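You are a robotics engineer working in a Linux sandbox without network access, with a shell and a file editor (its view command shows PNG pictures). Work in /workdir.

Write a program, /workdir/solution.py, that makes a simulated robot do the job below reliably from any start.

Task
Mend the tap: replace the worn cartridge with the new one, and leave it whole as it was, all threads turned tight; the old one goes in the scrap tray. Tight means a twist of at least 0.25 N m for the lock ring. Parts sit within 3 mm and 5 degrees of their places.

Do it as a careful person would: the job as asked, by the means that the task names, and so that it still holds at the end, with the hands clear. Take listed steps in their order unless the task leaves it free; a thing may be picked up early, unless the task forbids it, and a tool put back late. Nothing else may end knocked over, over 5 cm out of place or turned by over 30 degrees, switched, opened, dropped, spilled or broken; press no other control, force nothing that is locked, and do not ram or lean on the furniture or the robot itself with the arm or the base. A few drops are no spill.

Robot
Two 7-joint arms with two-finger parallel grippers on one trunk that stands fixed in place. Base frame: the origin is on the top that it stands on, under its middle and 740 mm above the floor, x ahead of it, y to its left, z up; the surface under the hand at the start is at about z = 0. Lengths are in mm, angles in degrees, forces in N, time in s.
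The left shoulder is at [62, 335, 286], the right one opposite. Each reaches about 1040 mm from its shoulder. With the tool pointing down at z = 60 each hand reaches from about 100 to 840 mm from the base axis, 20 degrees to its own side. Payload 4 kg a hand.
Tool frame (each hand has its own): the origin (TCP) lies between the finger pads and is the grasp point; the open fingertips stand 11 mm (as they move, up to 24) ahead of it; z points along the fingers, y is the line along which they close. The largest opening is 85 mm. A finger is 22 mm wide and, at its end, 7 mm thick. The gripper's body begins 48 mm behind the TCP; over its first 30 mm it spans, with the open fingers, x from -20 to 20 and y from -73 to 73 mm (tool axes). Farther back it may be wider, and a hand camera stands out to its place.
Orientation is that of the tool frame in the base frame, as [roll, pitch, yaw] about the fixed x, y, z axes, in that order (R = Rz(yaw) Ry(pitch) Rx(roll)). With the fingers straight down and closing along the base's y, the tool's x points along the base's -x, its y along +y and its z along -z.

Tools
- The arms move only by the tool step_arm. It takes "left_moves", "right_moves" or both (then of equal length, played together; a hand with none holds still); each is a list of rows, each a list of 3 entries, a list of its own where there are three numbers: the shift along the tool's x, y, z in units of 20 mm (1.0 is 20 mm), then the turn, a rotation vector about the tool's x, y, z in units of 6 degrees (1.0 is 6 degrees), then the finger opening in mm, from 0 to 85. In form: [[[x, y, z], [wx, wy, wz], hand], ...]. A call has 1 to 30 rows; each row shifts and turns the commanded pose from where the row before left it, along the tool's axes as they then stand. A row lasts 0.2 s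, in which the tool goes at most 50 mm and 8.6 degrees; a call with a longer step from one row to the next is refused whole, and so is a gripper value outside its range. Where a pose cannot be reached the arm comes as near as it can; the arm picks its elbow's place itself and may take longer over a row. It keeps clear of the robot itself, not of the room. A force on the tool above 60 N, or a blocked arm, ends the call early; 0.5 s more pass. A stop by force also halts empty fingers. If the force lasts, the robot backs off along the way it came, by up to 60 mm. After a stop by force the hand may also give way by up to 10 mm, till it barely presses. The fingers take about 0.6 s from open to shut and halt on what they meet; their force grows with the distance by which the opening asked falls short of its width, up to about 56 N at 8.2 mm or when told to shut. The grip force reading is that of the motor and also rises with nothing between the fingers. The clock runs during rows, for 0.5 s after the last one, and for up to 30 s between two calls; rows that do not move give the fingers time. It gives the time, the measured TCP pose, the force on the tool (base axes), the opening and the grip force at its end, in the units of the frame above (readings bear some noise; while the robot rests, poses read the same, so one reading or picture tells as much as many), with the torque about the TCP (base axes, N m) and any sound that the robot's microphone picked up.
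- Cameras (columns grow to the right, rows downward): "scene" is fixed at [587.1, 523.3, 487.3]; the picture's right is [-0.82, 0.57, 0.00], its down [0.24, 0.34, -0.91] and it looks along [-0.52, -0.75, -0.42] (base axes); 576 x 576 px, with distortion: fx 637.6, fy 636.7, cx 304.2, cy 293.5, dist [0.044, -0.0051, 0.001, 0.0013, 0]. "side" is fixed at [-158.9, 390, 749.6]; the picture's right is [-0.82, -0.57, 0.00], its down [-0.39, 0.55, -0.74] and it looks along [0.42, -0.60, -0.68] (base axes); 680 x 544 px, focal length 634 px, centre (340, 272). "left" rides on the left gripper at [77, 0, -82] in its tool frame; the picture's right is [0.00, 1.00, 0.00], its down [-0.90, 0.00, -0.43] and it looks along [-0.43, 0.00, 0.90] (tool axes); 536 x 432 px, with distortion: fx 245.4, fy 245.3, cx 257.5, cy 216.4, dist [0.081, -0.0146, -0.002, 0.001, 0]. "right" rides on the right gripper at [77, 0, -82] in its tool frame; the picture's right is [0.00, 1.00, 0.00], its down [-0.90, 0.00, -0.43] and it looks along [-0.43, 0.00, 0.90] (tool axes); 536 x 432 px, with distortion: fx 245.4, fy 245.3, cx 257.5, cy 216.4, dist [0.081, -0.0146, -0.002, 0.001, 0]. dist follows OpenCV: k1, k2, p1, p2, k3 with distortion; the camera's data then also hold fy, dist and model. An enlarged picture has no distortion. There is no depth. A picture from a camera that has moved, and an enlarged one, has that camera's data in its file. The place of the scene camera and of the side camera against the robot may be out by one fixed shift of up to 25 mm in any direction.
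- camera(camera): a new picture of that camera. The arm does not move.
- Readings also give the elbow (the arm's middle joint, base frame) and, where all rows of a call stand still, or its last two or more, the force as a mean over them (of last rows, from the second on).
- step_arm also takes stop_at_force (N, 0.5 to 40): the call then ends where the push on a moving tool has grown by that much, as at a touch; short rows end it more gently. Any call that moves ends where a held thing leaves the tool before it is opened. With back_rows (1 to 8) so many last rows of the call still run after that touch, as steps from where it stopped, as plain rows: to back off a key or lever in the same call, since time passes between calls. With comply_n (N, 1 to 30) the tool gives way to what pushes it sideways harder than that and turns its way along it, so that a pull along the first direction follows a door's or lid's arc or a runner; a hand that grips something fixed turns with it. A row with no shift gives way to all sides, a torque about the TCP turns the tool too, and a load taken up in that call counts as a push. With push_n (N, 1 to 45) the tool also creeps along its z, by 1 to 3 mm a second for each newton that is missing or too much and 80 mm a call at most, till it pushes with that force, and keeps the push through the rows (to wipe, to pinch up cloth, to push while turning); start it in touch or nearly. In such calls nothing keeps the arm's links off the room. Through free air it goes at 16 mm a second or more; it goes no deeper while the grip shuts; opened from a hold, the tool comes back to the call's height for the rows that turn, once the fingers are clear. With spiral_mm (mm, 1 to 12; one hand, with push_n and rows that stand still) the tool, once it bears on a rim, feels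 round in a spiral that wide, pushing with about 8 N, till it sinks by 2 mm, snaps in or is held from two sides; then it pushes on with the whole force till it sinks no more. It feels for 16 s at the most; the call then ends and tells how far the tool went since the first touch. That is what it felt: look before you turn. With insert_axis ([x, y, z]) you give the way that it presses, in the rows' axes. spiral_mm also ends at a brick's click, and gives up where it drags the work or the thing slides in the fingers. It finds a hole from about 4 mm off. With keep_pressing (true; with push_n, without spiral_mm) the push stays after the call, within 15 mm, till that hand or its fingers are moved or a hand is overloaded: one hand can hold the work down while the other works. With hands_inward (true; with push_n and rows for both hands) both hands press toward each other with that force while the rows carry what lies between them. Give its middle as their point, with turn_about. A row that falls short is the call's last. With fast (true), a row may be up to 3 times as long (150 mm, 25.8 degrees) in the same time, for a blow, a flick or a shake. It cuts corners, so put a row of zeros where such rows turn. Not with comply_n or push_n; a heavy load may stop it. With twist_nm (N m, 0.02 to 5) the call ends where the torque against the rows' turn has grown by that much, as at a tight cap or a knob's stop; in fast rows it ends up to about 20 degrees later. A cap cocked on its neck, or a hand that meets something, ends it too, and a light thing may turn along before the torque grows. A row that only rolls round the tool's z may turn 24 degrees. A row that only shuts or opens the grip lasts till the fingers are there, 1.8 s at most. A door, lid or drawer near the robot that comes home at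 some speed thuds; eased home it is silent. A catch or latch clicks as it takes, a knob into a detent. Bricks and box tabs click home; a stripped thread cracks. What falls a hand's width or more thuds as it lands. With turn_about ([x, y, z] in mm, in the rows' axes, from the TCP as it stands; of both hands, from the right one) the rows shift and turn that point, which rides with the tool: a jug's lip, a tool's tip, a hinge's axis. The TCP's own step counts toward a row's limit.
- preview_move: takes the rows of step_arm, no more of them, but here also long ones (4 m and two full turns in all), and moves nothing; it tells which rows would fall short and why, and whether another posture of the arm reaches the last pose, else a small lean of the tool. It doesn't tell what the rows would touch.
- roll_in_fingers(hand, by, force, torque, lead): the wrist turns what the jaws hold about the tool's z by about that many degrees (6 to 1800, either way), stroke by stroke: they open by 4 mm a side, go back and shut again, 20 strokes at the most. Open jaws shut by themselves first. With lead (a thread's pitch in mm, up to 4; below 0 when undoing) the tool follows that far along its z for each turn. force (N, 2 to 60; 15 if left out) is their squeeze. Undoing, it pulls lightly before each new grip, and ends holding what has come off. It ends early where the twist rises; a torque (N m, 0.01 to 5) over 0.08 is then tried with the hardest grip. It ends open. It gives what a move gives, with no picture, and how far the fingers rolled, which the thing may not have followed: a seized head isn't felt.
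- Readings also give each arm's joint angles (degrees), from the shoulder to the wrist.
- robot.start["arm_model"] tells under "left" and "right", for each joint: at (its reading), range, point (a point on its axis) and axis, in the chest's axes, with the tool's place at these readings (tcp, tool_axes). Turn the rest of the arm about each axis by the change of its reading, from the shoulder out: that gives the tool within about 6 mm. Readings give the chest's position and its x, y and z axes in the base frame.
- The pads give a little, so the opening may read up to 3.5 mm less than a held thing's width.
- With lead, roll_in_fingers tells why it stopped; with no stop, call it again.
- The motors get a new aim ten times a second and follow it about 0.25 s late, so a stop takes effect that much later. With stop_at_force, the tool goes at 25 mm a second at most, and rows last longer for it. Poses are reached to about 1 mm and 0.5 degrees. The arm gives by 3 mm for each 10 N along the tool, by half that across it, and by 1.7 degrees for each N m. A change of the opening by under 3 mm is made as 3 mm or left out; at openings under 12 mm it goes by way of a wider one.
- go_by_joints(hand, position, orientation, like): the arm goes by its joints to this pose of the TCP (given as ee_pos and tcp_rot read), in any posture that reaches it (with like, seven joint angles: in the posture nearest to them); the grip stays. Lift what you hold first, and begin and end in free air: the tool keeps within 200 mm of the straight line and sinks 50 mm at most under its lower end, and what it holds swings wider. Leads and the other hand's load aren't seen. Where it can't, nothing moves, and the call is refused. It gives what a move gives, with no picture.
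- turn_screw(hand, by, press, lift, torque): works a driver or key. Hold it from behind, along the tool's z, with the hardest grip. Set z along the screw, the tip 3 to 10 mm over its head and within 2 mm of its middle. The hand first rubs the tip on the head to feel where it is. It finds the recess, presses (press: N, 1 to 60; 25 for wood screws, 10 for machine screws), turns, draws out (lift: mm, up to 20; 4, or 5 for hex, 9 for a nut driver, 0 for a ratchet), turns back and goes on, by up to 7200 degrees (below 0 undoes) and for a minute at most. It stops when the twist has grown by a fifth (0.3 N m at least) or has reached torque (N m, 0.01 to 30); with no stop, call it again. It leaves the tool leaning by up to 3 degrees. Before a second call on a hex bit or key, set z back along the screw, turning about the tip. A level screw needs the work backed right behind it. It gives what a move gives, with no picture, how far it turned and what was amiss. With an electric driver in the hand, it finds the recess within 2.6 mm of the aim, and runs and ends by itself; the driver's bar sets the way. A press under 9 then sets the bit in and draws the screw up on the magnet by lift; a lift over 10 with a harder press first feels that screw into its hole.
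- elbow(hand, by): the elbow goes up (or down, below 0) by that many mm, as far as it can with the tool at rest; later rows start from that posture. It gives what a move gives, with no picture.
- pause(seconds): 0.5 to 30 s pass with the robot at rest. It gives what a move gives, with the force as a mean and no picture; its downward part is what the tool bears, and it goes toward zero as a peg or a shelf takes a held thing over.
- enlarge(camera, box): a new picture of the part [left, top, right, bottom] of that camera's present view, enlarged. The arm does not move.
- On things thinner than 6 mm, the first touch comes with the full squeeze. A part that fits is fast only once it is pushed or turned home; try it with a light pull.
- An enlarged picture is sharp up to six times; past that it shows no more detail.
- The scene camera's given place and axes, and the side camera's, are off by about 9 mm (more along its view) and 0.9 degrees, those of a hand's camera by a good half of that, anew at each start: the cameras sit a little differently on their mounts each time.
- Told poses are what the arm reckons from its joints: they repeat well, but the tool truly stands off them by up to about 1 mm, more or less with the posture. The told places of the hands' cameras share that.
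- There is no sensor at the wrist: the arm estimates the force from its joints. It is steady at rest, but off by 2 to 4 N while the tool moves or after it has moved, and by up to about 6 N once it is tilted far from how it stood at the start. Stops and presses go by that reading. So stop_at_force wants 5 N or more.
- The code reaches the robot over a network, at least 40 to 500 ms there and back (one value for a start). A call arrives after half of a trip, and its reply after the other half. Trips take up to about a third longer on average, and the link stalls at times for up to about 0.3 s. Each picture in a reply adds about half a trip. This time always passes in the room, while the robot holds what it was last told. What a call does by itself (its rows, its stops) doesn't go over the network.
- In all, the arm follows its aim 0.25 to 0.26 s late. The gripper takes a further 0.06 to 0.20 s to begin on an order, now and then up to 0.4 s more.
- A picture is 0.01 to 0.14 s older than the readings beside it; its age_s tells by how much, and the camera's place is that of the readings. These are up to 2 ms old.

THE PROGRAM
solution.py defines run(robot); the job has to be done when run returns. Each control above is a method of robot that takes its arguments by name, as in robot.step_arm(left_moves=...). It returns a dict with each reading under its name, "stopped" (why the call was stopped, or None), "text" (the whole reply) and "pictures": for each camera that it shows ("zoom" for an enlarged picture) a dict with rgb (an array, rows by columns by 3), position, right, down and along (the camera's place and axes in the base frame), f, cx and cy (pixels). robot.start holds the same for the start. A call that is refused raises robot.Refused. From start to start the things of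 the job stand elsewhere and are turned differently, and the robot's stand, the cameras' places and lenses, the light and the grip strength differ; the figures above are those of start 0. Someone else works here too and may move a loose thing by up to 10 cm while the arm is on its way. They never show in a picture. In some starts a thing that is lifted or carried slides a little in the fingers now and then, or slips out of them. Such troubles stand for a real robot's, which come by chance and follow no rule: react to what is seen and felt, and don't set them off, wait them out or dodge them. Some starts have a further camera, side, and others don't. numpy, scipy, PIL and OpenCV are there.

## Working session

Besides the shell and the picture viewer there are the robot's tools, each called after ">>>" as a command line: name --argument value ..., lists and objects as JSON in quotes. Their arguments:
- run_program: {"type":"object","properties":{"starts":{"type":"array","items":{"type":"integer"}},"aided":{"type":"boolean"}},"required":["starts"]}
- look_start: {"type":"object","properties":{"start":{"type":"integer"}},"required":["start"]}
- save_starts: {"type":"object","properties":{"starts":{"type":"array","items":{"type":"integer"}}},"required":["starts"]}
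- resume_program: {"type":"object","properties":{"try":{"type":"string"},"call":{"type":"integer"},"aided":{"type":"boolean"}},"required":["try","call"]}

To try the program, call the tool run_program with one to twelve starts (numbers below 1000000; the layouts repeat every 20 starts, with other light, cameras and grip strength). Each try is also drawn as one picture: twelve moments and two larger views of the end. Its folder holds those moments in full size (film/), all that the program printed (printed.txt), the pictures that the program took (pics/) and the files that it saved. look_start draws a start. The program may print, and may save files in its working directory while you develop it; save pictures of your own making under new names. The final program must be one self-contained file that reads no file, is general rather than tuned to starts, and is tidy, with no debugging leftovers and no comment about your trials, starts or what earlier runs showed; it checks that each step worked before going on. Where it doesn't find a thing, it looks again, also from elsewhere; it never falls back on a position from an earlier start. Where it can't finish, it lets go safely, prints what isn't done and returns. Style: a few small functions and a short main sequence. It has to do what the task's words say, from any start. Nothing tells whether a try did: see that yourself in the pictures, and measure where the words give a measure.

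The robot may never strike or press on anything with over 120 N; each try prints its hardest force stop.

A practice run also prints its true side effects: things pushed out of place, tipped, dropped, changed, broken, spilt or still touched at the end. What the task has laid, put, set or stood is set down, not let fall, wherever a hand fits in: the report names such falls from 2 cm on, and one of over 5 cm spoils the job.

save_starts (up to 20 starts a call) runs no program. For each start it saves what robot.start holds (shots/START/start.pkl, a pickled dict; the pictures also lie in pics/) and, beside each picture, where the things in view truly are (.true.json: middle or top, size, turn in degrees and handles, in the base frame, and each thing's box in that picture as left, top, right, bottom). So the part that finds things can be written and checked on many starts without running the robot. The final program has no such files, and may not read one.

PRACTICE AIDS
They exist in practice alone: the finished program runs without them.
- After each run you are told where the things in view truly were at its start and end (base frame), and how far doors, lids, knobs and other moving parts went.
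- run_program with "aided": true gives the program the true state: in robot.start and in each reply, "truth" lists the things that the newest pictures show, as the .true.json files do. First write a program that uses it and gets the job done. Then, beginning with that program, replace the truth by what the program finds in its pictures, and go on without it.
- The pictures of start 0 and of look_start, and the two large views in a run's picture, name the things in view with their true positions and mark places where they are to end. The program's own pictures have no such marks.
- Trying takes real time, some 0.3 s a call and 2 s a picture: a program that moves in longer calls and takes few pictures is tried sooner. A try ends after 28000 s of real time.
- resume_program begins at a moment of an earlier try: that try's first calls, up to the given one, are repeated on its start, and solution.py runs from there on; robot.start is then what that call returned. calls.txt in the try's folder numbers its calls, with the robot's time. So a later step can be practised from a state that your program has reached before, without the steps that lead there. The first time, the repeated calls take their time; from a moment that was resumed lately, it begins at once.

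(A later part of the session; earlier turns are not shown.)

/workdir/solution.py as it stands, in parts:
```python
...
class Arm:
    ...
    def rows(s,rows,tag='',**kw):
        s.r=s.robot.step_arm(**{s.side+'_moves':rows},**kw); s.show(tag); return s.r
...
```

View /workdir/v/a.png

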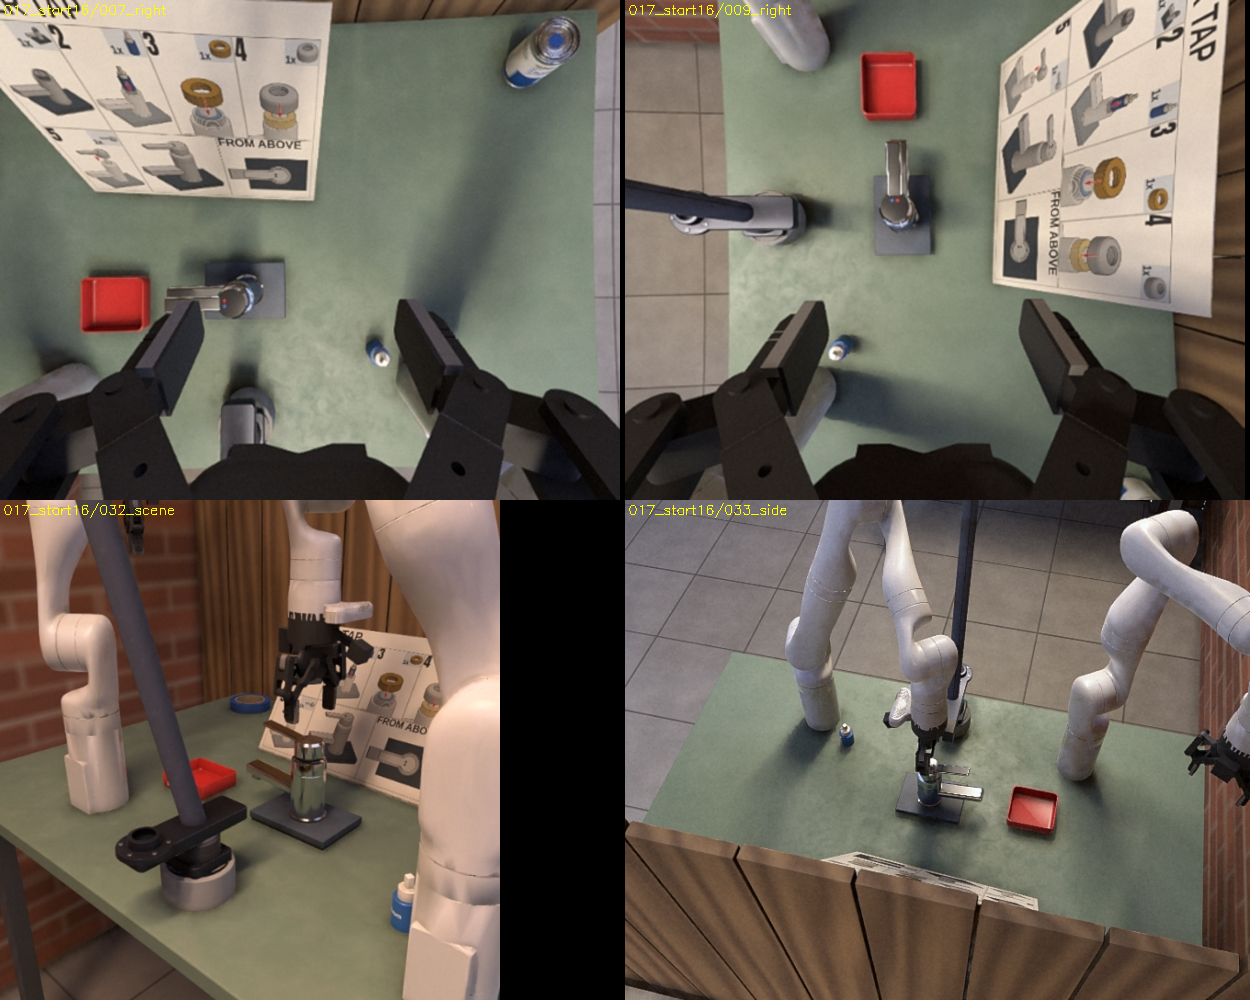

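```bash
cd /workdir; df -h . | tail -1; mkdir -p dev/src; cat > dev/src/10_head.py <<'EOF'
import itertools
from dataclasses import dataclass

import cv2
import numpy as np
from scipy.optimize import least_squares
from scipy.spatial.transform import Rotation as Rot

UP = np.array([0.0, 0.0, 1.0])


class Trouble(Exception):
    """A step that could not be done."""


def wrap(angle):
    return (angle + 180.0) % 360.0 - 180.0


def heading(angle):
    return np.array([np.cos(np.radians(angle)), np.sin(np.radians(angle))])


def bearing(v):
    return float(np.degrees(np.arctan2(v[1], v[0])))


def at(xy, z):
    return np.array([xy[0], xy[1], z], float)


@dataclass
class Place:
    """Where an upright thing stands: its axis and the direction of its front."""
    xy: np.ndarray
    yaw: float = 0.0

    def point(self, ahead, left=0.0):
        return self.xy + ahead * heading(self.yaw) + left * heading(self.yaw + 90)

EOF
cat > dev/src/20_arm.py <<'EOF'

# ---------------------------------------------------------------- arms

UPPER_ARM, FOREARM, HAND_LENGTH = 421.0, 314.5, 309.5


def downward(yaw, lean=0.0, toward=0.0):
    """Fingers down, camera on the side `yaw`, the wrist leaning by `lean` to the side `toward`."""
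    tilt = Rot.from_rotvec(lean * at(heading(toward + 90), 0), degrees=True)
    return tilt * Rot.from_euler("xyz", [180, 0, yaw], degrees=True)


def yaw_and_tilt(rot):
    back = -rot.apply(UP)
    axis = np.cross(UP, back)
    tilt = axis / max(np.linalg.norm(axis), 1e-9) * np.arccos(np.clip(back[2], -1, 1))
    return bearing((Rot.from_rotvec(-tilt) * rot).apply([1, 0, 0])), tilt


def tip_ahead(opening):
    """How far the fingertips stand ahead of the TCP."""
    return np.sqrt(57.0 ** 2 - (opening / 2 - 6) ** 2) - 33.0


def hand_balls(p, rot, opening):
    """The hand as balls: rows of x, y, z, radius."""
    w, tip = opening / 2, tip_ahead(opening)
    side = [(x, w + 4, tip - z, 6) for x in (-6, 6) for z in (6, 16)]
    side += [(0, w + 11, tip - 36, 16), (0, w / 2 + 32, tip - 56, 20), (0, w / 4 + 42, -62, 21),
             (52, 25, -150, 27)]
    middle = [(0, 0, -70, 30), (0, 0, -100, 42), (0, 0, -135, 47), (0, 0, -175, 49),
              (0, 0, -220, 50), (0, 0, -265, 52), (0, 0, -310, 58), (81, 0, -92, 22), (55, 0, -108, 16)]
    balls = np.array(side + [(x, -y, z, r) for x, y, z, r in side] + middle, float)
    return np.c_[p + rot.apply(balls[:, :3]), balls[:, 3]]


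class Arm:
    """One arm, moved in base coordinates. Both arms share the newest reading."""

    def __init__(self, link, side):
        self.link, self.side = link, side
        self.sign = 1 if side == "right" else -1
        self.shoulder = np.array([60.0, -330.0 * self.sign, 286.0])
        self.grip = 85.0

    def read(self, name):
        return np.array(self.link.reading[f"{self.side}_{name}"], float)

    @property
    def pos(self):
        return self.read("ee_pos")

    @property
    def rot(self):
        return Rot.from_euler("xyz", self.read("tcp_rot"), degrees=True)

    @property
    def lift(self):
        """The upward force on the tool."""
        return self.read("wrist_force")[2]

    def posture(self, p, rot):
        """Joint angles with the elbow up, or None where the pose is not comfortably in reach."""
        wrist = p - HAND_LENGTH * rot.apply(UP) - self.shoulder
        d = np.linalg.norm(wrist)
        if not 253 < d < 715 or np.hypot(*wrist[:2]) < 90:
            return None
        bend = np.degrees(np.arccos((d * d - UPPER_ARM ** 2 - FOREARM ** 2) / (2 * UPPER_ARM * FOREARM)))
        rise = np.degrees(np.arccos(wrist[2] / d) - np.arcsin(FOREARM * np.sin(np.radians(bend)) / d))
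        forearm = Rot.from_euler("ZY", [bearing(wrist), rise + bend], degrees=True)
        m = (forearm.inv() * rot * Rot.from_euler("z", np.pi)).as_matrix()
        swivel = (bearing(m[:2, 2]) + 90) % 180 - 90
        nod = np.degrees(np.arctan2(m[:2, 2] @ heading(swivel), m[2, 2]))
        both = np.degrees(np.arctan2(m[1, 0] - m[0, 1], m[0, 0] + m[1, 1]))
        if abs(nod) > 110 or abs(both) > 160 or abs(bearing(wrist)) > 150:
            return None
        s = self.sign
        return [s * bearing(wrist), rise, 0.0, bend, -s * swivel, nod, -s * wrap(both - swivel)]

    def line(self, p, rot, step=40.0):
        """Poses on the straight way to a pose, turning the way round that the wrist allows."""
        ends = [(self.pos, self.rot), (np.asarray(p, float), rot)]
        (yaw0, tilt0), (yaw1, tilt1) = [yaw_and_tilt(r) for _, r in ends]
        turn = wrap(yaw1 - yaw0)
        if abs(turn) > 15:
            out0, out1 = [bearing(q - HAND_LENGTH * r.apply(UP) - self.shoulder) for q, r in ends]
            twist = self.sign * self.read("joint angles")[6]
            turn = wrap(out1 - out0) + wrap(yaw1 - out1) - (twist + wrap(yaw0 - out0 - twist))
        shift = ends[1][0] - ends[0][0]
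        angle = np.hypot(turn, np.degrees(np.linalg.norm(tilt1 - tilt0)))
        n = int(np.ceil(max(np.linalg.norm(shift) / step, angle / 7, 1)))
        return [(ends[0][0] + t * shift, Rot.from_rotvec(tilt0 + t * (tilt1 - tilt0)) * downward(yaw0 + t * turn))
                for t in np.linspace(0, 1, n + 1)]

    def play(self, rows, **options):
        """Runs rows; tells whether they all ran."""
        for i in range(0, len(rows), 30):
            if self.link.call("step_arm", **{f"{self.side}_moves": rows[i:i + 30]}, **options)["stopped"]:
                return False
        return True

    def row(self, shift=(0, 0, 0), turn=(0, 0, 0)):
        return [[float(v) / 20 for v in shift], [float(v) / 6 for v in turn], float(self.grip)]

    def move(self, p, rot=None, step=40.0, **options):
        way = self.line(p, self.rot if rot is None else rot, step)
        return self.play([self.row(r0.inv().apply(p1 - p0), (r0.inv() * r1).as_rotvec(degrees=True))
                          for (p0, r0), (p1, r1) in zip(way, way[1:])], **options)

    def off(self, p, rot):
        """How far the tool is from a pose, a degree counting as a millimetre."""
        return max(np.linalg.norm(self.pos - p), np.degrees((self.rot.inv() * rot).magnitude()))

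    def settle(self, p, rot, within=0.7):
        for _ in range(4):
            if self.off(p, rot) < within:
                return
            self.move(p, rot, 10)

    def nudge(self, up):
        """Shifts the commanded pose up or down, which keeps whatever force the arm already exerts."""
        return self.play([self.row(self.rot.inv().apply(up * UP))])

    def touch(self, z, force=6.0):
        """Sinks until something is felt; False if it reached z untouched."""
        return not self.move(at(self.pos, z), step=3, stop_at_force=force)

    def jaws(self, opening):
        self.grip = opening
        self.play([self.row()])

    def swing(self, p, rot):
        """Goes by the joints, in free air, into the posture with the elbow up."""
        self.link.call("go_by_joints", hand=self.side, position=[float(v) for v in p],
                       orientation=[float(v) for v in rot.as_euler("xyz", degrees=True)],
                       like=[float(v) for v in self.posture(p, rot)])


class Link:
    """The robot, its newest reading and the sounds heard since they were last asked for."""

    def __init__(self, robot):
        self.robot, self.reading, self.sounds = robot, robot.start, ""

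    def call(self, name, **arguments):
        self.reading = getattr(self.robot, name)(**arguments)
        self.sounds += " " + str(self.reading.get("heard", ""))
        return self.reading

    def heard(self, sound):
        sounds, self.sounds = self.sounds, ""
        return sound in sounds

EOF
cat > dev/src/30_room.py <<'EOF'

# ---------------------------------------------------------------- the room as blocks

# A block is: ahead, left, half length, half width, rounding, bottom, top.
TRUNK = [(0, 0, 0, 0, 57, 0, 50), (-22, 0, 92, 24, 10, 0, 118),
         (60, 330, 0, 0, 52, 0, 330), (60, -330, 0, 0, 52, 0, 330)]
TRUNK += [(-0.27 * (z - 110), 0, 0, 0, 24, z - 25, z + 25) for z in range(135, 800, 50)]
BLOCKS = {
    "tap": [(0, 0, 72, 54, 0, 0, 14), (0, 0, 0, 0, 30, 0, 141), (64, 0, 64, 17, 0, 45, 92)],
    "handle": [(0, 0, 0, 0, 24, 125, 152), (46, 0, 46, 12, 0, 140, 163)],
    "tray": [(0, 0, 55, 55, 0, 0, 30)],
    "leaflet": [(z / 4, 0, 97 - z / 4, 210, 0, z, z + 22) for z in range(0, 264, 22)],
    "lever": [(0, 0, 0, 0, 24, 0, 27), (46, 0, 46, 12, 0, 0, 38)],
    "dome": [(0, 0, 0, 0, 28, 0, 25)],
    "ring": [(0, 0, 0, 0, 25, 0, 15)],
    "cartridge": [(0, 0, 0, 0, 20, 0, 71)],
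}


def gap_to(balls, place, blocks):
    """The least distance between some balls and the blocks of a thing."""
    b = np.array(blocks, float)[:, None, :]
    d = balls[:, :2] - place.xy
    local = np.c_[d @ heading(place.yaw), d @ heading(place.yaw + 90)]
    flat = np.linalg.norm(np.maximum(np.abs(local - b[..., :2]) - b[..., 2:4], 0), axis=-1) - b[..., 4]
    high = np.maximum(b[..., 5] - balls[:, 2], balls[:, 2] - b[..., 6])
    return (np.hypot(np.maximum(flat, 0), np.maximum(high, 0)) - balls[:, 3]).min()


def gap(balls, things, but=()):
    """The least distance between some balls and the robot's trunk or the things."""
    gaps = [gap_to(balls, place, BLOCKS[name]) for name, place in things.items() if name not in but]
    return min(gaps + [gap_to(balls, Place(np.zeros(2)), TRUNK)])

EOF
cat > dev/src/base_job.py <<'EOF'

import json
LOG=[]
TN={'cartridge':'new cartridge','worn':'worn cartridge','lever':'tap lever','dome':'dome cover','ring':'lock ring','tap':'tap body','tray':'scrap tray','leaflet':'leaflet'}
def project(pic,P):
    d=np.asarray(P,float)-pic['position']
    x,y,z=d@pic['right'],d@pic['down'],d@pic['along']
    return np.array([pic['f']*x/z+pic['cx'],pic['f']*y/z+pic['cy']]),z
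class Job:
    def __init__(s,robot):
        s.robot=robot; s.link=Link(robot); s.R=Arm(s.link,'right'); s.L=Arm(s.link,'left'); s.things={}; s.T={}
        s.lens=robot.start['pictures']['right']; s.held=None; s.rel0=None
        call=s.link.call
        def logged(name,**kw):
            r=call(name,**kw); s.watch(name,r); return r
        s.link.call=logged
        s.watch('start',robot.start)
    def watch(s,name,r):
        if r.get('heard'): print('   heard',r['heard'],r['time_s'])
        if 'reach' in r['text'] or 'short' in r['text'] or (r['stopped'] and 'asked' not in r['stopped']): print('   !!',r['time_s'],[l for l in r['text'].split('\n') if not l.startswith(('left_','right_','chest','time_s','left joints','right joints'))])
        for t in r.get('truth',[]):
            old=s.T.get(t['name'])
            if old and 'centre' in t and t['name']!=TN.get(s.held) and np.abs(np.subtract(old['centre'],t['centre'])).max()>4:
                print('   MOVED',r['time_s'],t['name'],old['centre'],old['yaw'],'->',t['centre'],t['yaw'],t['tilt'],'hand',r['right_ee_pos'])
            s.T[t['name']]=t
        if s.held and TN[s.held] in s.T:
            t=s.T[TN[s.held]]
            rel=np.r_[s.R.rot.inv().apply(np.array(t['centre'])-s.R.pos),wrap(t['yaw']-yaw_and_tilt(s.R.rot)[0]),t['tilt']]
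            if s.rel0 is None: s.rel0=rel
            d=rel-s.rel0; d[3]=wrap(d[3])
            if np.abs(d[:3]).max()>1.8 or np.abs(d[3:]).max()>2.5:
                print('   SLID',r['time_s'],s.held,d.round(1),'hand',r['right_ee_pos'],'op',r['right_opening']); s.rel0=rel
    def true(s,name):
        t=s.T[TN[name]]; xy=np.array(t['centre'][:2]); yaw=t['yaw']
        if name=='tap': return Place(xy+28*heading(yaw),wrap(yaw+180))
        if name=='lever': return Place(xy+33.6*heading(yaw),wrap(yaw+180))
        if name in('cartridge','worn'): return Place(xy-1.3*heading(yaw+90),wrap(yaw+90))
        if name=='leaflet': return Place(xy,yaw+90)
        return Place(xy,yaw)
    def snap(s,tag,P=None,rad=None):
        if P is None: r=s.robot.camera(camera='right')
        else:
            rot=s.R.rot
            pic=dict(s.lens,position=s.R.pos+rot.apply([77,0,-82]),right=rot.apply([0,1,0]),down=rot.apply([-.902,0,-.431]),along=rot.apply([-.431,0,.902]))
            (u,v),z=project(pic,P); h=rad*pic['f']/z
            r=s.robot.enlarge(camera='right',box=[int(max(0,u-h)),int(max(0,v-h)),int(min(536,u+h)),int(min(432,v+h))])
        s.watch('pic',dict(r,time_s=s.link.reading['time_s'],right_ee_pos=s.link.reading['right_ee_pos'],right_opening=0))
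        LOG.append(dict(tag=tag,truth=dict(s.T),p=list(s.R.pos),rot=list(s.R.read('tcp_rot'))))
    def refresh(s):
        for n in s.things:
            if n!='handle': s.things[n]=s.true(n)
    def travel(s,arm,p,rot,high=245):
        p=np.array(p,float); z=max(high,p[2])
        if np.hypot(*(arm.pos-p)[:2])>25 or np.degrees((arm.rot.inv()*rot).magnitude())>20:
            if arm.pos[2]<z-5: arm.move(at(arm.pos,z))
            arm.move(at(p,z),rot)
        arm.move(p,rot)
        if arm.off(p,rot)>4: print('   OFF',arm.side,p,arm.pos,arm.read('joint angles'))
    def spot(s,name,z,opening,yaws):
        best=None; tap=s.things['tap']
        for x,y in itertools.product(range(120,520,20),range(-520,120,20)):
            xy=np.array([x,y],float)
            if xy[1]<tap.xy[1]-450: continue
            cost=np.linalg.norm(xy-tap.xy)
            if best and cost>best[0]: continue
            for yaw in yaws:
                rot=downward(yaw)
                if s.R.posture(at(xy,z-5),rot) is None: continue
                foot=[(0,0,10,45)]+([(a*heading(yaw)[0],a*heading(yaw)[1],10,25) for a in (50,85)] if name=='lever' else [])
                balls=np.r_[hand_balls(at(xy,z),rot,opening),np.array(foot)+[x,y,0,0]]
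                if gap(balls,s.things)>25: best=(cost,xy,yaw); break
        return best[1],best[2]
    def set_down(s,name,z,opening,yaws):
        s.refresh(); xy,yaw=s.spot(name,z,opening,yaws); rot=downward(yaw)
        s.R.move(at(s.R.pos,245)); s.snap('held_'+name,s.R.pos-[0,0,10],45)
        s.travel(s.R,at(xy,z+15),rot); s.R.touch(z-6); s.held=None
        s.R.jaws(opening); s.R.move(at(xy,z+80),rot); s.things[name]=s.true(name)
        print('set',name,xy,yaw,s.T[TN[name]]['centre'],s.T[TN[name]]['tilt'])
    def steady(s):
        tap=s.things['tap']; right=hand_balls(s.R.pos,s.R.rot,56); best=None
        for ahead,left in [(55,38),(55,-38),(0,43),(0,-43),(-55,38),(-55,-38),(-55,0)]:
            for lean in (20,30,40):
                for toward in range(0,360,15):
                    for yaw in (toward,toward+180):
                        rot=downward(yaw,lean,toward); z=rot.apply(UP)
                        p=at(tap.point(ahead,left),14+11*np.sin(np.radians(lean)))-24*z
                        if any(s.L.posture(q,rot) is None for q in (p,p-120*z,at(p-120*z,330))): continue
                        balls=np.vstack([hand_balls(q,rot,0) for q in (p,p-60*z,p-120*z)])
                        low=balls[balls[:,2]-balls[:,3]>26]
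                        g=min(gap(low,s.things)+10,(np.linalg.norm(balls[:,None,:3]-right[:,:3],axis=-1)-balls[:,None,3]-right[:,3]).min()-10)
                        sc=min(g,30)-lean*0.2
                        if best is None or sc>best[0]: best=(sc,p,rot,(ahead,left,lean,toward,yaw,g))
        _,p,rot,info=best; print('steady',info); z=rot.apply(UP)
        s.L.grip=0
        s.travel(s.L,p-120*z,rot,330); s.L.move(p+10*UP,rot,20)
        f0=s.L.lift; hit=s.L.touch(p[2]-8)
        for _ in range(6):
            if s.L.lift-f0>14: break
            s.L.nudge(-1.5)
        print('pressing',hit,s.L.pos-p,s.L.read('wrist_force'))
        return p-120*z
    def pull(s,name,far):
        R=s.R; z0=R.pos[2]; f0=R.lift; back=None; peak=0
        for i in range(60):
            R.nudge(1.0 if R.pos[2]-z0<2 else 3.0); peak=max(peak,f0-R.lift)
            if R.pos[2]-z0>far and f0-R.lift<8: break
            if peak>15 and back is None: back=s.steady()
        print('pulled',name,'peak',round(peak,1),'grip',R.read('finger_force'),R.read('opening'),s.T['tap body']['centre'],s.T['tap body']['yaw'])
        s.held=name; s.rel0=None
        if back is not None:
            s.L.move(s.L.pos+15*UP); s.L.move(back); s.park()
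    def park(s):
        s.travel(s.L,[330,520,400],downward(150),400)
    def over_tap(s,z,yaw,tag=None,opening=None):
        s.things['tap']=tap=s.true('tap'); rot=downward(tap.yaw+yaw)
        if opening is not None: s.R.grip=opening
        s.travel(s.R,at(tap.xy,z),rot)
        if tag: s.snap(tag+'_wide',at(tap.xy,14),110); s.snap(tag,at(tap.xy,125),42)
        return tap,rot
    def grasp(s,p,rot):
        s.R.move(p+12*UP,rot,20); s.R.move(p,rot,6); s.R.settle(p,rot); s.R.jaws(0)
    def pick(s,name,z,opening,yaws):
        pl=s.true(name); s.things.pop(name); s.refresh()
        yaw=max(yaws(pl),key=lambda y:-99 if s.R.posture(at(pl.xy,z),downward(y)) is None else min(20,gap(hand_balls(at(pl.xy,z),downward(y),opening),s.things)))
        rot=downward(yaw); s.R.grip=opening
        s.travel(s.R,at(pl.xy,z+70),rot); s.snap('table_'+name,at(pl.xy,z-10),60); pl=s.true(name)
        s.grasp(at(pl.xy,z),rot); s.held=name; s.rel0=None
        s.snap('gripped_'+name,s.R.pos-[0,0,10],45)
        s.R.move(at(pl.xy,245),rot)
        return yaw-pl.yaw
    def press(s,xy,rot,opening,z,name):
        R=s.R; s.held=None; R.jaws(72); R.move(at(xy,z+20),rot); R.jaws(opening); f0=R.lift; R.touch(z-4); z1=R.pos[2]; s.link.heard('')
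        for i in range(25):
            R.nudge(-1.0)
            if s.link.heard('snap') or R.lift-f0>50: break
        print('pressed',name,'z',z1,R.pos[2],'F',round(R.lift-f0,1)); R.move(at(xy,215),rot)
def run(robot):
    try: main(Job(robot))
    finally: json.dump(LOG,open('log.json','w'))
def main(j):
    R,L=j.R,j.L
    for a in (L,R): a.move(at(a.pos,430))
    L.swing(np.array([330,520,400.]),downward(150))
    R.swing(np.array([280,-100,450.]),downward(90,25.5,270)); j.snap('A')
    R.move([180,-100,450],downward(0,25.5,180)); j.snap('B')
    R.move([280,-150,450],downward(-90,25.5,90)); j.snap('C')
    for n in ('tap','tray','leaflet','cartridge'): j.things[n]=j.true(n)
    tap=j.things['handle']=j.things['tap']
    for yaw,z,off in [(180,205,0),(-90,205,0),(-90,330,70),(0,330,-70),(0,205,0)]:
        rot=downward(tap.yaw+yaw); j.travel(R,at(tap.xy,z)+rot.apply([0,off,0]),rot,205)
        j.snap('cal_wide',at(tap.xy,14),110); j.snap('cal',at(tap.xy,150),35)
    tap,rot=j.over_tap(205,180); j.grasp(at(tap.xy,148),rot); j.pull('lever',4); j.things.pop('handle')
    keep=tap.yaw
    yaws=[tap.yaw+a for a in (180,0,90,-90)]
    j.refresh(); 
    spot=j.spot
    j.spot=lambda n,z,o,ys:(lambda r:(r[0],r[1]+180))(spot(n,z,o,ys)) 
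    j.set_down('lever',23,66,[tap.yaw]); j.spot=spot
    tap,rot=j.over_tap(190,-90,'dome_on',74); j.grasp(at(tap.xy,120.5),rot); j.pull('dome',4)
    j.set_down('dome',22.5,74,[0,90,-90,45])
    tap,rot=j.over_tap(190,-90,'ring_on',66)
    lo,hi=-60,180
    j.travel(R,at(tap.xy,190),downward(lo),190); j.grasp(at(tap.xy,122.5),downward(lo)); z0=R.pos[2]; total=0
    for k in range(8):
        if k==0:
            for i in range(4):
                R.play([R.row(turn=[0,0,-2])]); print('undo',R.read('torque')[2],end=' ')
            print()
        else: R.nudge(1.5)
        y0=yaw_and_tilt(R.rot)[0]
        ok=R.play([R.row([0,0,-2*12/360],[0,0,-12])]*19,twist_nm=0.9)
        total+=(yaw_and_tilt(R.rot)[0]-y0+10)%360-10
        z1=R.pos[2]; f=R.lift
        print('stroke',k,ok,round(total),round(z1-z0,1),R.read('wrist_force'),R.read('joint angles'),j.T['lock ring']['yaw'])
        if z1-z0>5:
            R.nudge(3); print('  try',R.pos[2]-z1,R.lift)
            if R.pos[2]-z1>1.5: break
        R.jaws(62); R.play([R.row(turn=[0,0,wrap(yaw_and_tilt(R.rot)[0]-lo-120)/10+12])]*10); p=at(tap.xy,z0+total/180); R.settle(p,downward(lo),1.0); R.jaws(0)
    j.held='ring'; j.rel0=None; R.move(at(R.pos,175),step=10)
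    j.set_down('ring',22.5,66,[0,90,-90,45])
    tap,rot=j.over_tap(190,0,'worn_on',40); j.grasp(at(tap.xy,150),rot); j.pull('worn',25)
    R.move(at(R.pos,245),step=10); j.snap('held_worn',R.pos-[0,0,30],45)
    tray=j.true('tray'); j.travel(R,at(tray.xy,245),downward(0)); j.snap('tray'); tray=j.true('tray')
    R.move(at(tray.xy,100)); R.touch(70); j.held=None; R.jaws(40); R.move(at(tray.xy,245)); j.snap('tray_done')
    for attempt in range(3):
        j.refresh(); c=j.things.pop('cartridge'); best=None
        for k in range(4):
            for lean in (0,10,-10,20,-20,30,-30,40,-40):
                yaw=c.yaw+90*k; rot=downward(yaw,lean,yaw); z=rot.apply(UP)
                p=at(c.xy,56.5+11*abs(np.sin(np.radians(lean))))-24*z
                if any(R.posture(q,rot) is None for q in (p,p-70*z)): continue
                g=gap(np.vstack([hand_balls(q,rot,36) for q in (p,p-70*z)]),j.things)
                sc=min(g,15)*3-abs(lean)-20*(lean!=0)-(k!=0)-(k==2)
                if best is None or sc>best[0]: best=(sc,p,rot,k,lean,g)
        _,p,rot,k,lean,g=best; print('cartridge',c,k,lean,round(g)); z=rot.apply(UP)
        R.grip=36; j.travel(R,p-70*z,rot); j.snap('table_cartridge',at(c.xy,45),50)
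        if np.linalg.norm(j.true('cartridge').xy-c.xy)>3: j.things['cartridge']=c; continue
        R.move(p-15*z,rot,15); R.move(p,rot,6); R.settle(p,rot); R.jaws(0); j.held='cartridge'; j.rel0=None
        j.snap('gripped_cartridge',at(c.xy,45),45)
        if lean==0: break
        xy,yaw=j.spot('cartridge',60,85,[0,45,90,-45]); yaw2=max(range(-180,180,15),key=lambda y:-99 if R.posture(at(xy,p[2]),downward(y,lean,y)) is None else min(15,gap(hand_balls(at(xy,p[2])+at(Rot.from_euler('z',y-c.yaw-90*k,degrees=True).apply(p-at(c.xy,0)),0),downward(y,lean,y),36),j.things))-abs(wrap(y-90*k-yaw))*0.01)
        q=at(xy,0)+Rot.from_euler('z',yaw2-c.yaw-90*k,degrees=True).apply(p-at(c.xy,0)); rot=downward(yaw2,lean,yaw2)
        j.travel(R,q+15*UP,rot); R.touch(q[2]-6); j.held=None; R.jaws(36); R.move(R.pos-70*rot.apply(UP)); j.things['cartridge']=j.true('cartridge')
        print('staged',xy,yaw2,j.T['new cartridge'])
    tap,rot=j.over_tap(245,-90+90*k); j.snap('empty_wide',at(tap.xy,14),110); j.snap('held_cartridge',R.pos-[0,0,30],45)
    p=at(tap.xy,196); R.move(p,rot,15); R.settle(p,rot,0.5); f0=R.lift
    hit=R.touch(140,25); print('inserted',R.pos,R.lift-f0,R.read('wrist_force'),j.T['new cartridge']['centre'],j.T['new cartridge']['yaw'])
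    j.held=None; R.jaws(40); R.move(at(tap.xy,200),rot); j.snap('new_on',at(tap.xy,125),42)
    j.pick('ring',22.5,66,lambda pl:[0,90,-90,45])
    tap,rot=j.over_tap(245,90); j.snap('held_ring',R.pos-[0,0,10],45)
    p=at(tap.xy,168); R.move(p,rot,15); R.settle(p,rot,0.5); R.touch(118); z0=R.pos[2]; j.held=None; print('ring at',z0); total=0
    for k in range(8):
        R.nudge(-2 if k==0 else -0.5); y0=yaw_and_tilt(R.rot)[0]
        ok=R.play([R.row([0,0,2*12/360],[0,0,12])]*20,twist_nm=0.5)
        total+=(y0-yaw_and_tilt(R.rot)[0]+10)%360-10
        print('stroke',k,ok,round(total),round(R.pos[2]-z0,1),R.read('wrist_force'),R.read('torque'))
        if not ok:
            log=[]
            for i in range(14):
                log.append(float(R.read('torque')[2]))
                if log[-1]>0.75: break
                R.play([R.row(turn=[0,0,2])])
            print('  tight',log,j.T['lock ring']['centre'])
            if log[-1]>0.75: break
        R.jaws(62); R.play([R.row(turn=[0,0,-wrap(hi-yaw_and_tilt(R.rot)[0]-120)/10-12])]*10); p=at(tap.xy,z0-total/180); R.settle(p,downward(hi),1.0); R.jaws(0)
    R.jaws(66); R.move(at(R.pos,200))
    j.pick('dome',22.5,74,lambda pl:[0,90,-90,45])
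    tap,rot=j.over_tap(245,-90); j.snap('held_dome',R.pos-[0,0,10],45)
    p=at(tap.xy,168); R.move(p,rot,15); R.settle(p,rot,0.5); R.touch(116); print('dome at',R.pos[2])
    j.press(tap.xy,rot,30,146,'dome')
    rel=j.pick('lever',23,66,lambda pl:[pl.yaw+180,pl.yaw])
    tap,rot=j.over_tap(245,rel); j.snap('held_lever',R.pos-[0,0,10],45)
    p=at(tap.xy,170); R.move(p,rot,15); R.settle(p,rot,0.5); R.touch(144); print('lever at',R.pos[2])
    j.press(tap.xy,rot,0,175.5,'lever')
    R.grip=85; R.move(at(R.pos,300)); j.snap('end')
EOF
cat dev/src/10_head.py dev/src/20_arm.py dev/src/30_room.py dev/src/base_job.py > solution.py
```

```text
/dev/vda        252G  1.6G   80G   2% /
```

>>> run_program --starts '[16]' --aided true

```text
start 16: the program ran to its end; ended at 573 s after 341 calls; force stops 0; side effects: none; picture: runs/018_start16/film.png
truly, at the start (base frame, mm): new cartridge middle [123.0, -245.0, 36.0], turned -121.0 degrees; dome cover middle [240.0, 0.0, 110.0], turned -90.0 degrees; tap lever middle [240.0, 34.0, 144.0], turned -90.0 degrees; faucet scrap top [220.0, 245.0, 4.0], turned -90.0 degrees; leaflet middle [521.0, 75.0, 133.0], turned -93.0 degrees; tap body middle [240.0, 28.0, 55.0], turned -90.0 degrees; scrap tray middle [220.0, 245.0, 15.0], turned -90.0 degrees
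truly, at the end (base frame, mm): new cartridge middle [242.0, 0.0, 106.0], turned -90.0 degrees; lock ring middle [240.0, 0.0, 107.0], turned 73.0 degrees; dome cover middle [240.0, 0.0, 110.0], turned -84.0 degrees; tap lever middle [240.0, 33.0, 144.0], turned -89.0 degrees; worn cartridge middle [223.0, 244.0, 40.0], turned 180.0 degrees; faucet scrap top [220.0, 245.0, 4.0], turned -90.0 degrees; tap body middle [240.0, 28.0, 55.0], turned -90.0 degrees; leaflet middle [521.0, 75.0, 133.0], turned -93.0 degrees; scrap tray middle [220.0, 245.0, 15.0], turned -90.0 degrees
 55.9
set dome [120. 100.] 90 [121.0, 98.0, 12.0] 0
undo -0.09 undo -0.08 undo 0.0 undo -0.01 
stroke 0 True 228 1.3 [-4.4 -0.9 -0.1] [-117.1  -23.8 -173.1  115.4   -4.5   41.   122.8] 147.0
stroke 1 True 456 3.5 [-3.2 -0.8 -4.2] [-109.5  -24.1 -163.2  115.   -10.2   42.2  120.5] 14.0
stroke 2 True 684 4.6 [-4.3  2.2 -5.2] [-109.5  -24.2 -163.3  114.5  -10.    42.8  120.5] -118.0
stroke 3 True 912 5.2 [-3.8  1.2 -4.6] [-108.7  -24.1 -162.1  114.8  -10.9   42.6  121.8] 110.0
  try 0.0 -11.1
stroke 4 True 1140 8.6 [-4.6  1.5 -1.3] [-108.2  -23.9 -161.   114.3  -11.7   43.7  122.5] -21.0
  try 3.0 -2.1
set ring [ 320. -280.] 90 [320.0, -282.0, 8.0] 0
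pulled worn peak 10.1 grip 52.7 8.8 [240.0, 28.0, 55.0] -90.0
   SLID 296.9 worn [ 3.  -1.1 -0.1 -0.3  1. ] hand [220.1, 245.2, 244.7] op 8.8
cartridge Place(xy=array([ 121.88568251, -244.3304505 ]), yaw=-31.0) 1 30 47
staged [ 240. -160.] 60 {'name': 'new cartridge', 'centre': [240.0, -161.0, 36.0], 'size': [35.0, 38.0, 71.0], 'yaw': -120.0, 'tilt': 0, 'foot_top_z': [0.0, 71.0]}
cartridge Place(xy=array([ 238.87416698, -160.35      ]), yaw=-30.0) 0 0 71
inserted [239.9   0.7 149.9] 2.0999999999999996 [-0.9  0.7  1.4] [242.0, 0.0, 106.0] -90.0
   SLID 386.7 ring [-0.5 -2.   1.4 -0.1  0. ] hand [239.2, -0.3, 244.7] op 51.2
ring at 128.6
stroke 0 True 240 -1.6 [-4.8 -0.4  6.7] [-0.03  0.11  0.02]
stroke 1 True 480 -2.9 [-2.8  1.2  1.6] [-0.06 -0.11  0.04]
stroke 2 True 720 -5.2 [-3.2  1.8  4.2] [-0.21  0.42  0.  ]
stroke 3 True 960 -5.7 [-6.1  2.1  4.4] [-0.05  0.3   0.08]
stroke 4 False 1089 -7.5 [-2.2  3.1 -0.1] [-0.02 -0.29 -0.63]
  tight [-0.63, 0.68, 0.99] [240.0, 0.0, 107.0]
   SLID 480.6 dome [ 2.  -1.4 -0.1 -0.1  0. ] hand [240.4, 0.5, 245.5] op 55.9
dome at 136.8
   MOVED 493.2 dome cover [242.0, -1.0, 127.0] -90.0 -> [243.0, -1.0, 121.0] -90.0 14 hand [239.8, 0.0, 136.7]
   MOVED 512.1 dome cover [242.0, 0.0, 116.0] -85.0 -> [240.0, 0.0, 111.0] -84.0 0 hand [240.2, 0.1, 147.0]
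   heard snap 519.4
pressed dome z 159.7 145.8 F 19.2
   MOVED 527.4 tap lever [341.0, -146.0, 18.0] -90.0 -> [346.0, -148.0, 18.0] -92.0 0 hand [341.0, -179.8, 93.0]
   MOVED 527.4 tap lever [346.0, -148.0, 18.0] -92.0 -> [410.0, -186.0, 18.0] -96.0 0 hand [341.0, -179.8, 93.0]
   SLID 540.5 lever [-1.5 -2.1  0.1 -0.9  0. ] hand [240.7, -0.3, 244.9] op 0
lever at 160.8
   MOVED 548.3 tap lever [242.0, 34.0, 157.0] -91.0 -> [240.0, 33.0, 145.0] -89.0 0 hand [240.1, -0.1, 161.8]
   heard snap 569.5
pressed lever z 175.7 174.4 F 34.2
```

```bash
cd /workdir; cat runs/018_start16/printed.txt | cut -c1-250 | head -50
```

```text
steady (55, -38, 30, 15, 15, np.float64(26.630649960403304))
pressing True [ 0.50889008 -0.50582854  3.91539031] [-0.2  1.4 16.5]
   heard pop 100.9
   MOVED 100.9 tap lever [240.0, 34.0, 144.0] -90.0 -> [241.0, 34.0, 154.0] -90.0 0 hand [239.3, 0.7, 158.6]
pulled lever peak 23.3 grip 51.8 47.9 [240.0, 28.0, 55.0] -90.0
set lever [ 340. -180.] 270.0 [341.0, -146.0, 18.0] 0
   heard pop 145.7
   MOVED 147.4 dome cover [240.0, -1.0, 113.0] -90.0 -> [241.0, 0.0, 118.0] -90.0 0 hand [241.0, 0.6, 128.6]
pulled dome peak 10.8 grip 52.4 55.9 [240.0, 28.0, 55.0] -90.0
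   SLID 155.2 dome [-1.9  1.   0.3  0.1  0. ] hand [119.6, 99.9, 36.2] op 55.9
set dome [120. 100.] 90 [121.0, 98.0, 12.0] 0
undo -0.09 undo -0.08 undo 0.0 undo -0.01 
stroke 0 True 228 1.3 [-4.4 -0.9 -0.1] [-117.1  -23.8 -173.1  115.4   -4.5   41.   122.8] 147.0
stroke 1 True 456 3.5 [-3.2 -0.8 -4.2] [-109.5  -24.1 -163.2  115.   -10.2   42.2  120.5] 14.0
stroke 2 True 684 4.6 [-4.3  2.2 -5.2] [-109.5  -24.2 -163.3  114.5  -10.    42.8  120.5] -118.0
stroke 3 True 912 5.2 [-3.8  1.2 -4.6] [-108.7  -24.1 -162.1  114.8  -10.9   42.6  121.8] 110.0
  try 0.0 -11.1
stroke 4 True 1140 8.6 [-4.6  1.5 -1.3] [-108.2  -23.9 -161.   114.3  -11.7   43.7  122.5] -21.0
  try 3.0 -2.1
set ring [ 320. -280.] 90 [320.0, -282.0, 8.0] 0
pulled worn peak 10.1 grip 52.7 8.8 [240.0, 28.0, 55.0] -90.0
   SLID 296.9 worn [ 3.  -1.1 -0.1 -0.3  1. ] hand [220.1, 245.2, 244.7] op 8.8
cartridge Place(xy=array([ 121.88568251, -244.3304505 ]), yaw=-31.0) 1 30 47
staged [ 240. -160.] 60 {'name': 'new cartridge', 'centre': [240.0, -161.0, 36.0], 'size': [35.0, 38.0, 71.0], 'yaw': -120.0, 'tilt': 0, 'foot_top_z': [0.0, 71.0]}
cartridge Place(xy=array([ 238.87416698, -160.35      ]), yaw=-30.0) 0 0 71
inserted [239.9   0.7 149.9] 2.0999999999999996 [-0.9  0.7  1.4] [242.0, 0.0, 106.0] -90.0
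   SLID 386.7 ring [-0.5 -2.   1.4 -0.1  0. ] hand [239.2, -0.3, 244.7] op 51.2
ring at 128.6
stroke 0 True 240 -1.6 [-4.8 -0.4  6.7] [-0.03  0.11  0.02]
stroke 1 True 480 -2.9 [-2.8  1.2  1.6] [-0.06 -0.11  0.04]
stroke 2 True 720 -5.2 [-3.2  1.8  4.2] [-0.21  0.42  0.  ]
stroke 3 True 960 -5.7 [-6.1  2.1  4.4] [-0.05  0.3   0.08]
stroke 4 False 1089 -7.5 [-2.2  3.1 -0.1] [-0.02 -0.29 -0.63]
  tight [-0.63, 0.68, 0.99] [240.0, 0.0, 107.0]
   SLID 480.6 dome [ 2.  -1.4 -0.1 -0.1  0. ] hand [240.4, 0.5, 245.5] op 55.9
dome at 136.8
   MOVED 493.2 dome cover [242.0, -1.0, 127.0] -90.0 -> [243.0, -1.0, 121.0] -90.0 14 hand [239.8, 0.0, 136.7]
   MOVED 512.1 dome cover [242.0, 0.0, 116.0] -85.0 -> [240.0, 0.0, 111.0] -84.0 0 hand [240.2, 0.1, 147.0]
   heard snap 519.4
pressed dome z 159.7 145.8 F 19.2
   MOVED 527.4 tap lever [341.0, -146.0, 18.0] -90.0 -> [346.0, -148.0, 18.0] -92.0 0 hand [341.0, -179.8, 93.0]
   MOVED 527.4 tap lever [346.0, -148.0, 18.0] -92.0 -> [410.0, -186.0, 18.0] -96.0 0 hand [341.0, -179.8, 93.0]
   SLID 540.5 lever [-1.5 -2.1  0.1 -0.9  0. ] hand [240.7, -0.3, 244.9] op 0
lever at 160.8
   MOVED 548.3 tap lever [242.0, 34.0, 157.0] -91.0 -> [240.0, 33.0, 145.0] -89.0 0 hand [240.1, -0.1, 161.8]
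   heard snap 569.5
pressed lever z 175.7 174.4 F 34.2
```

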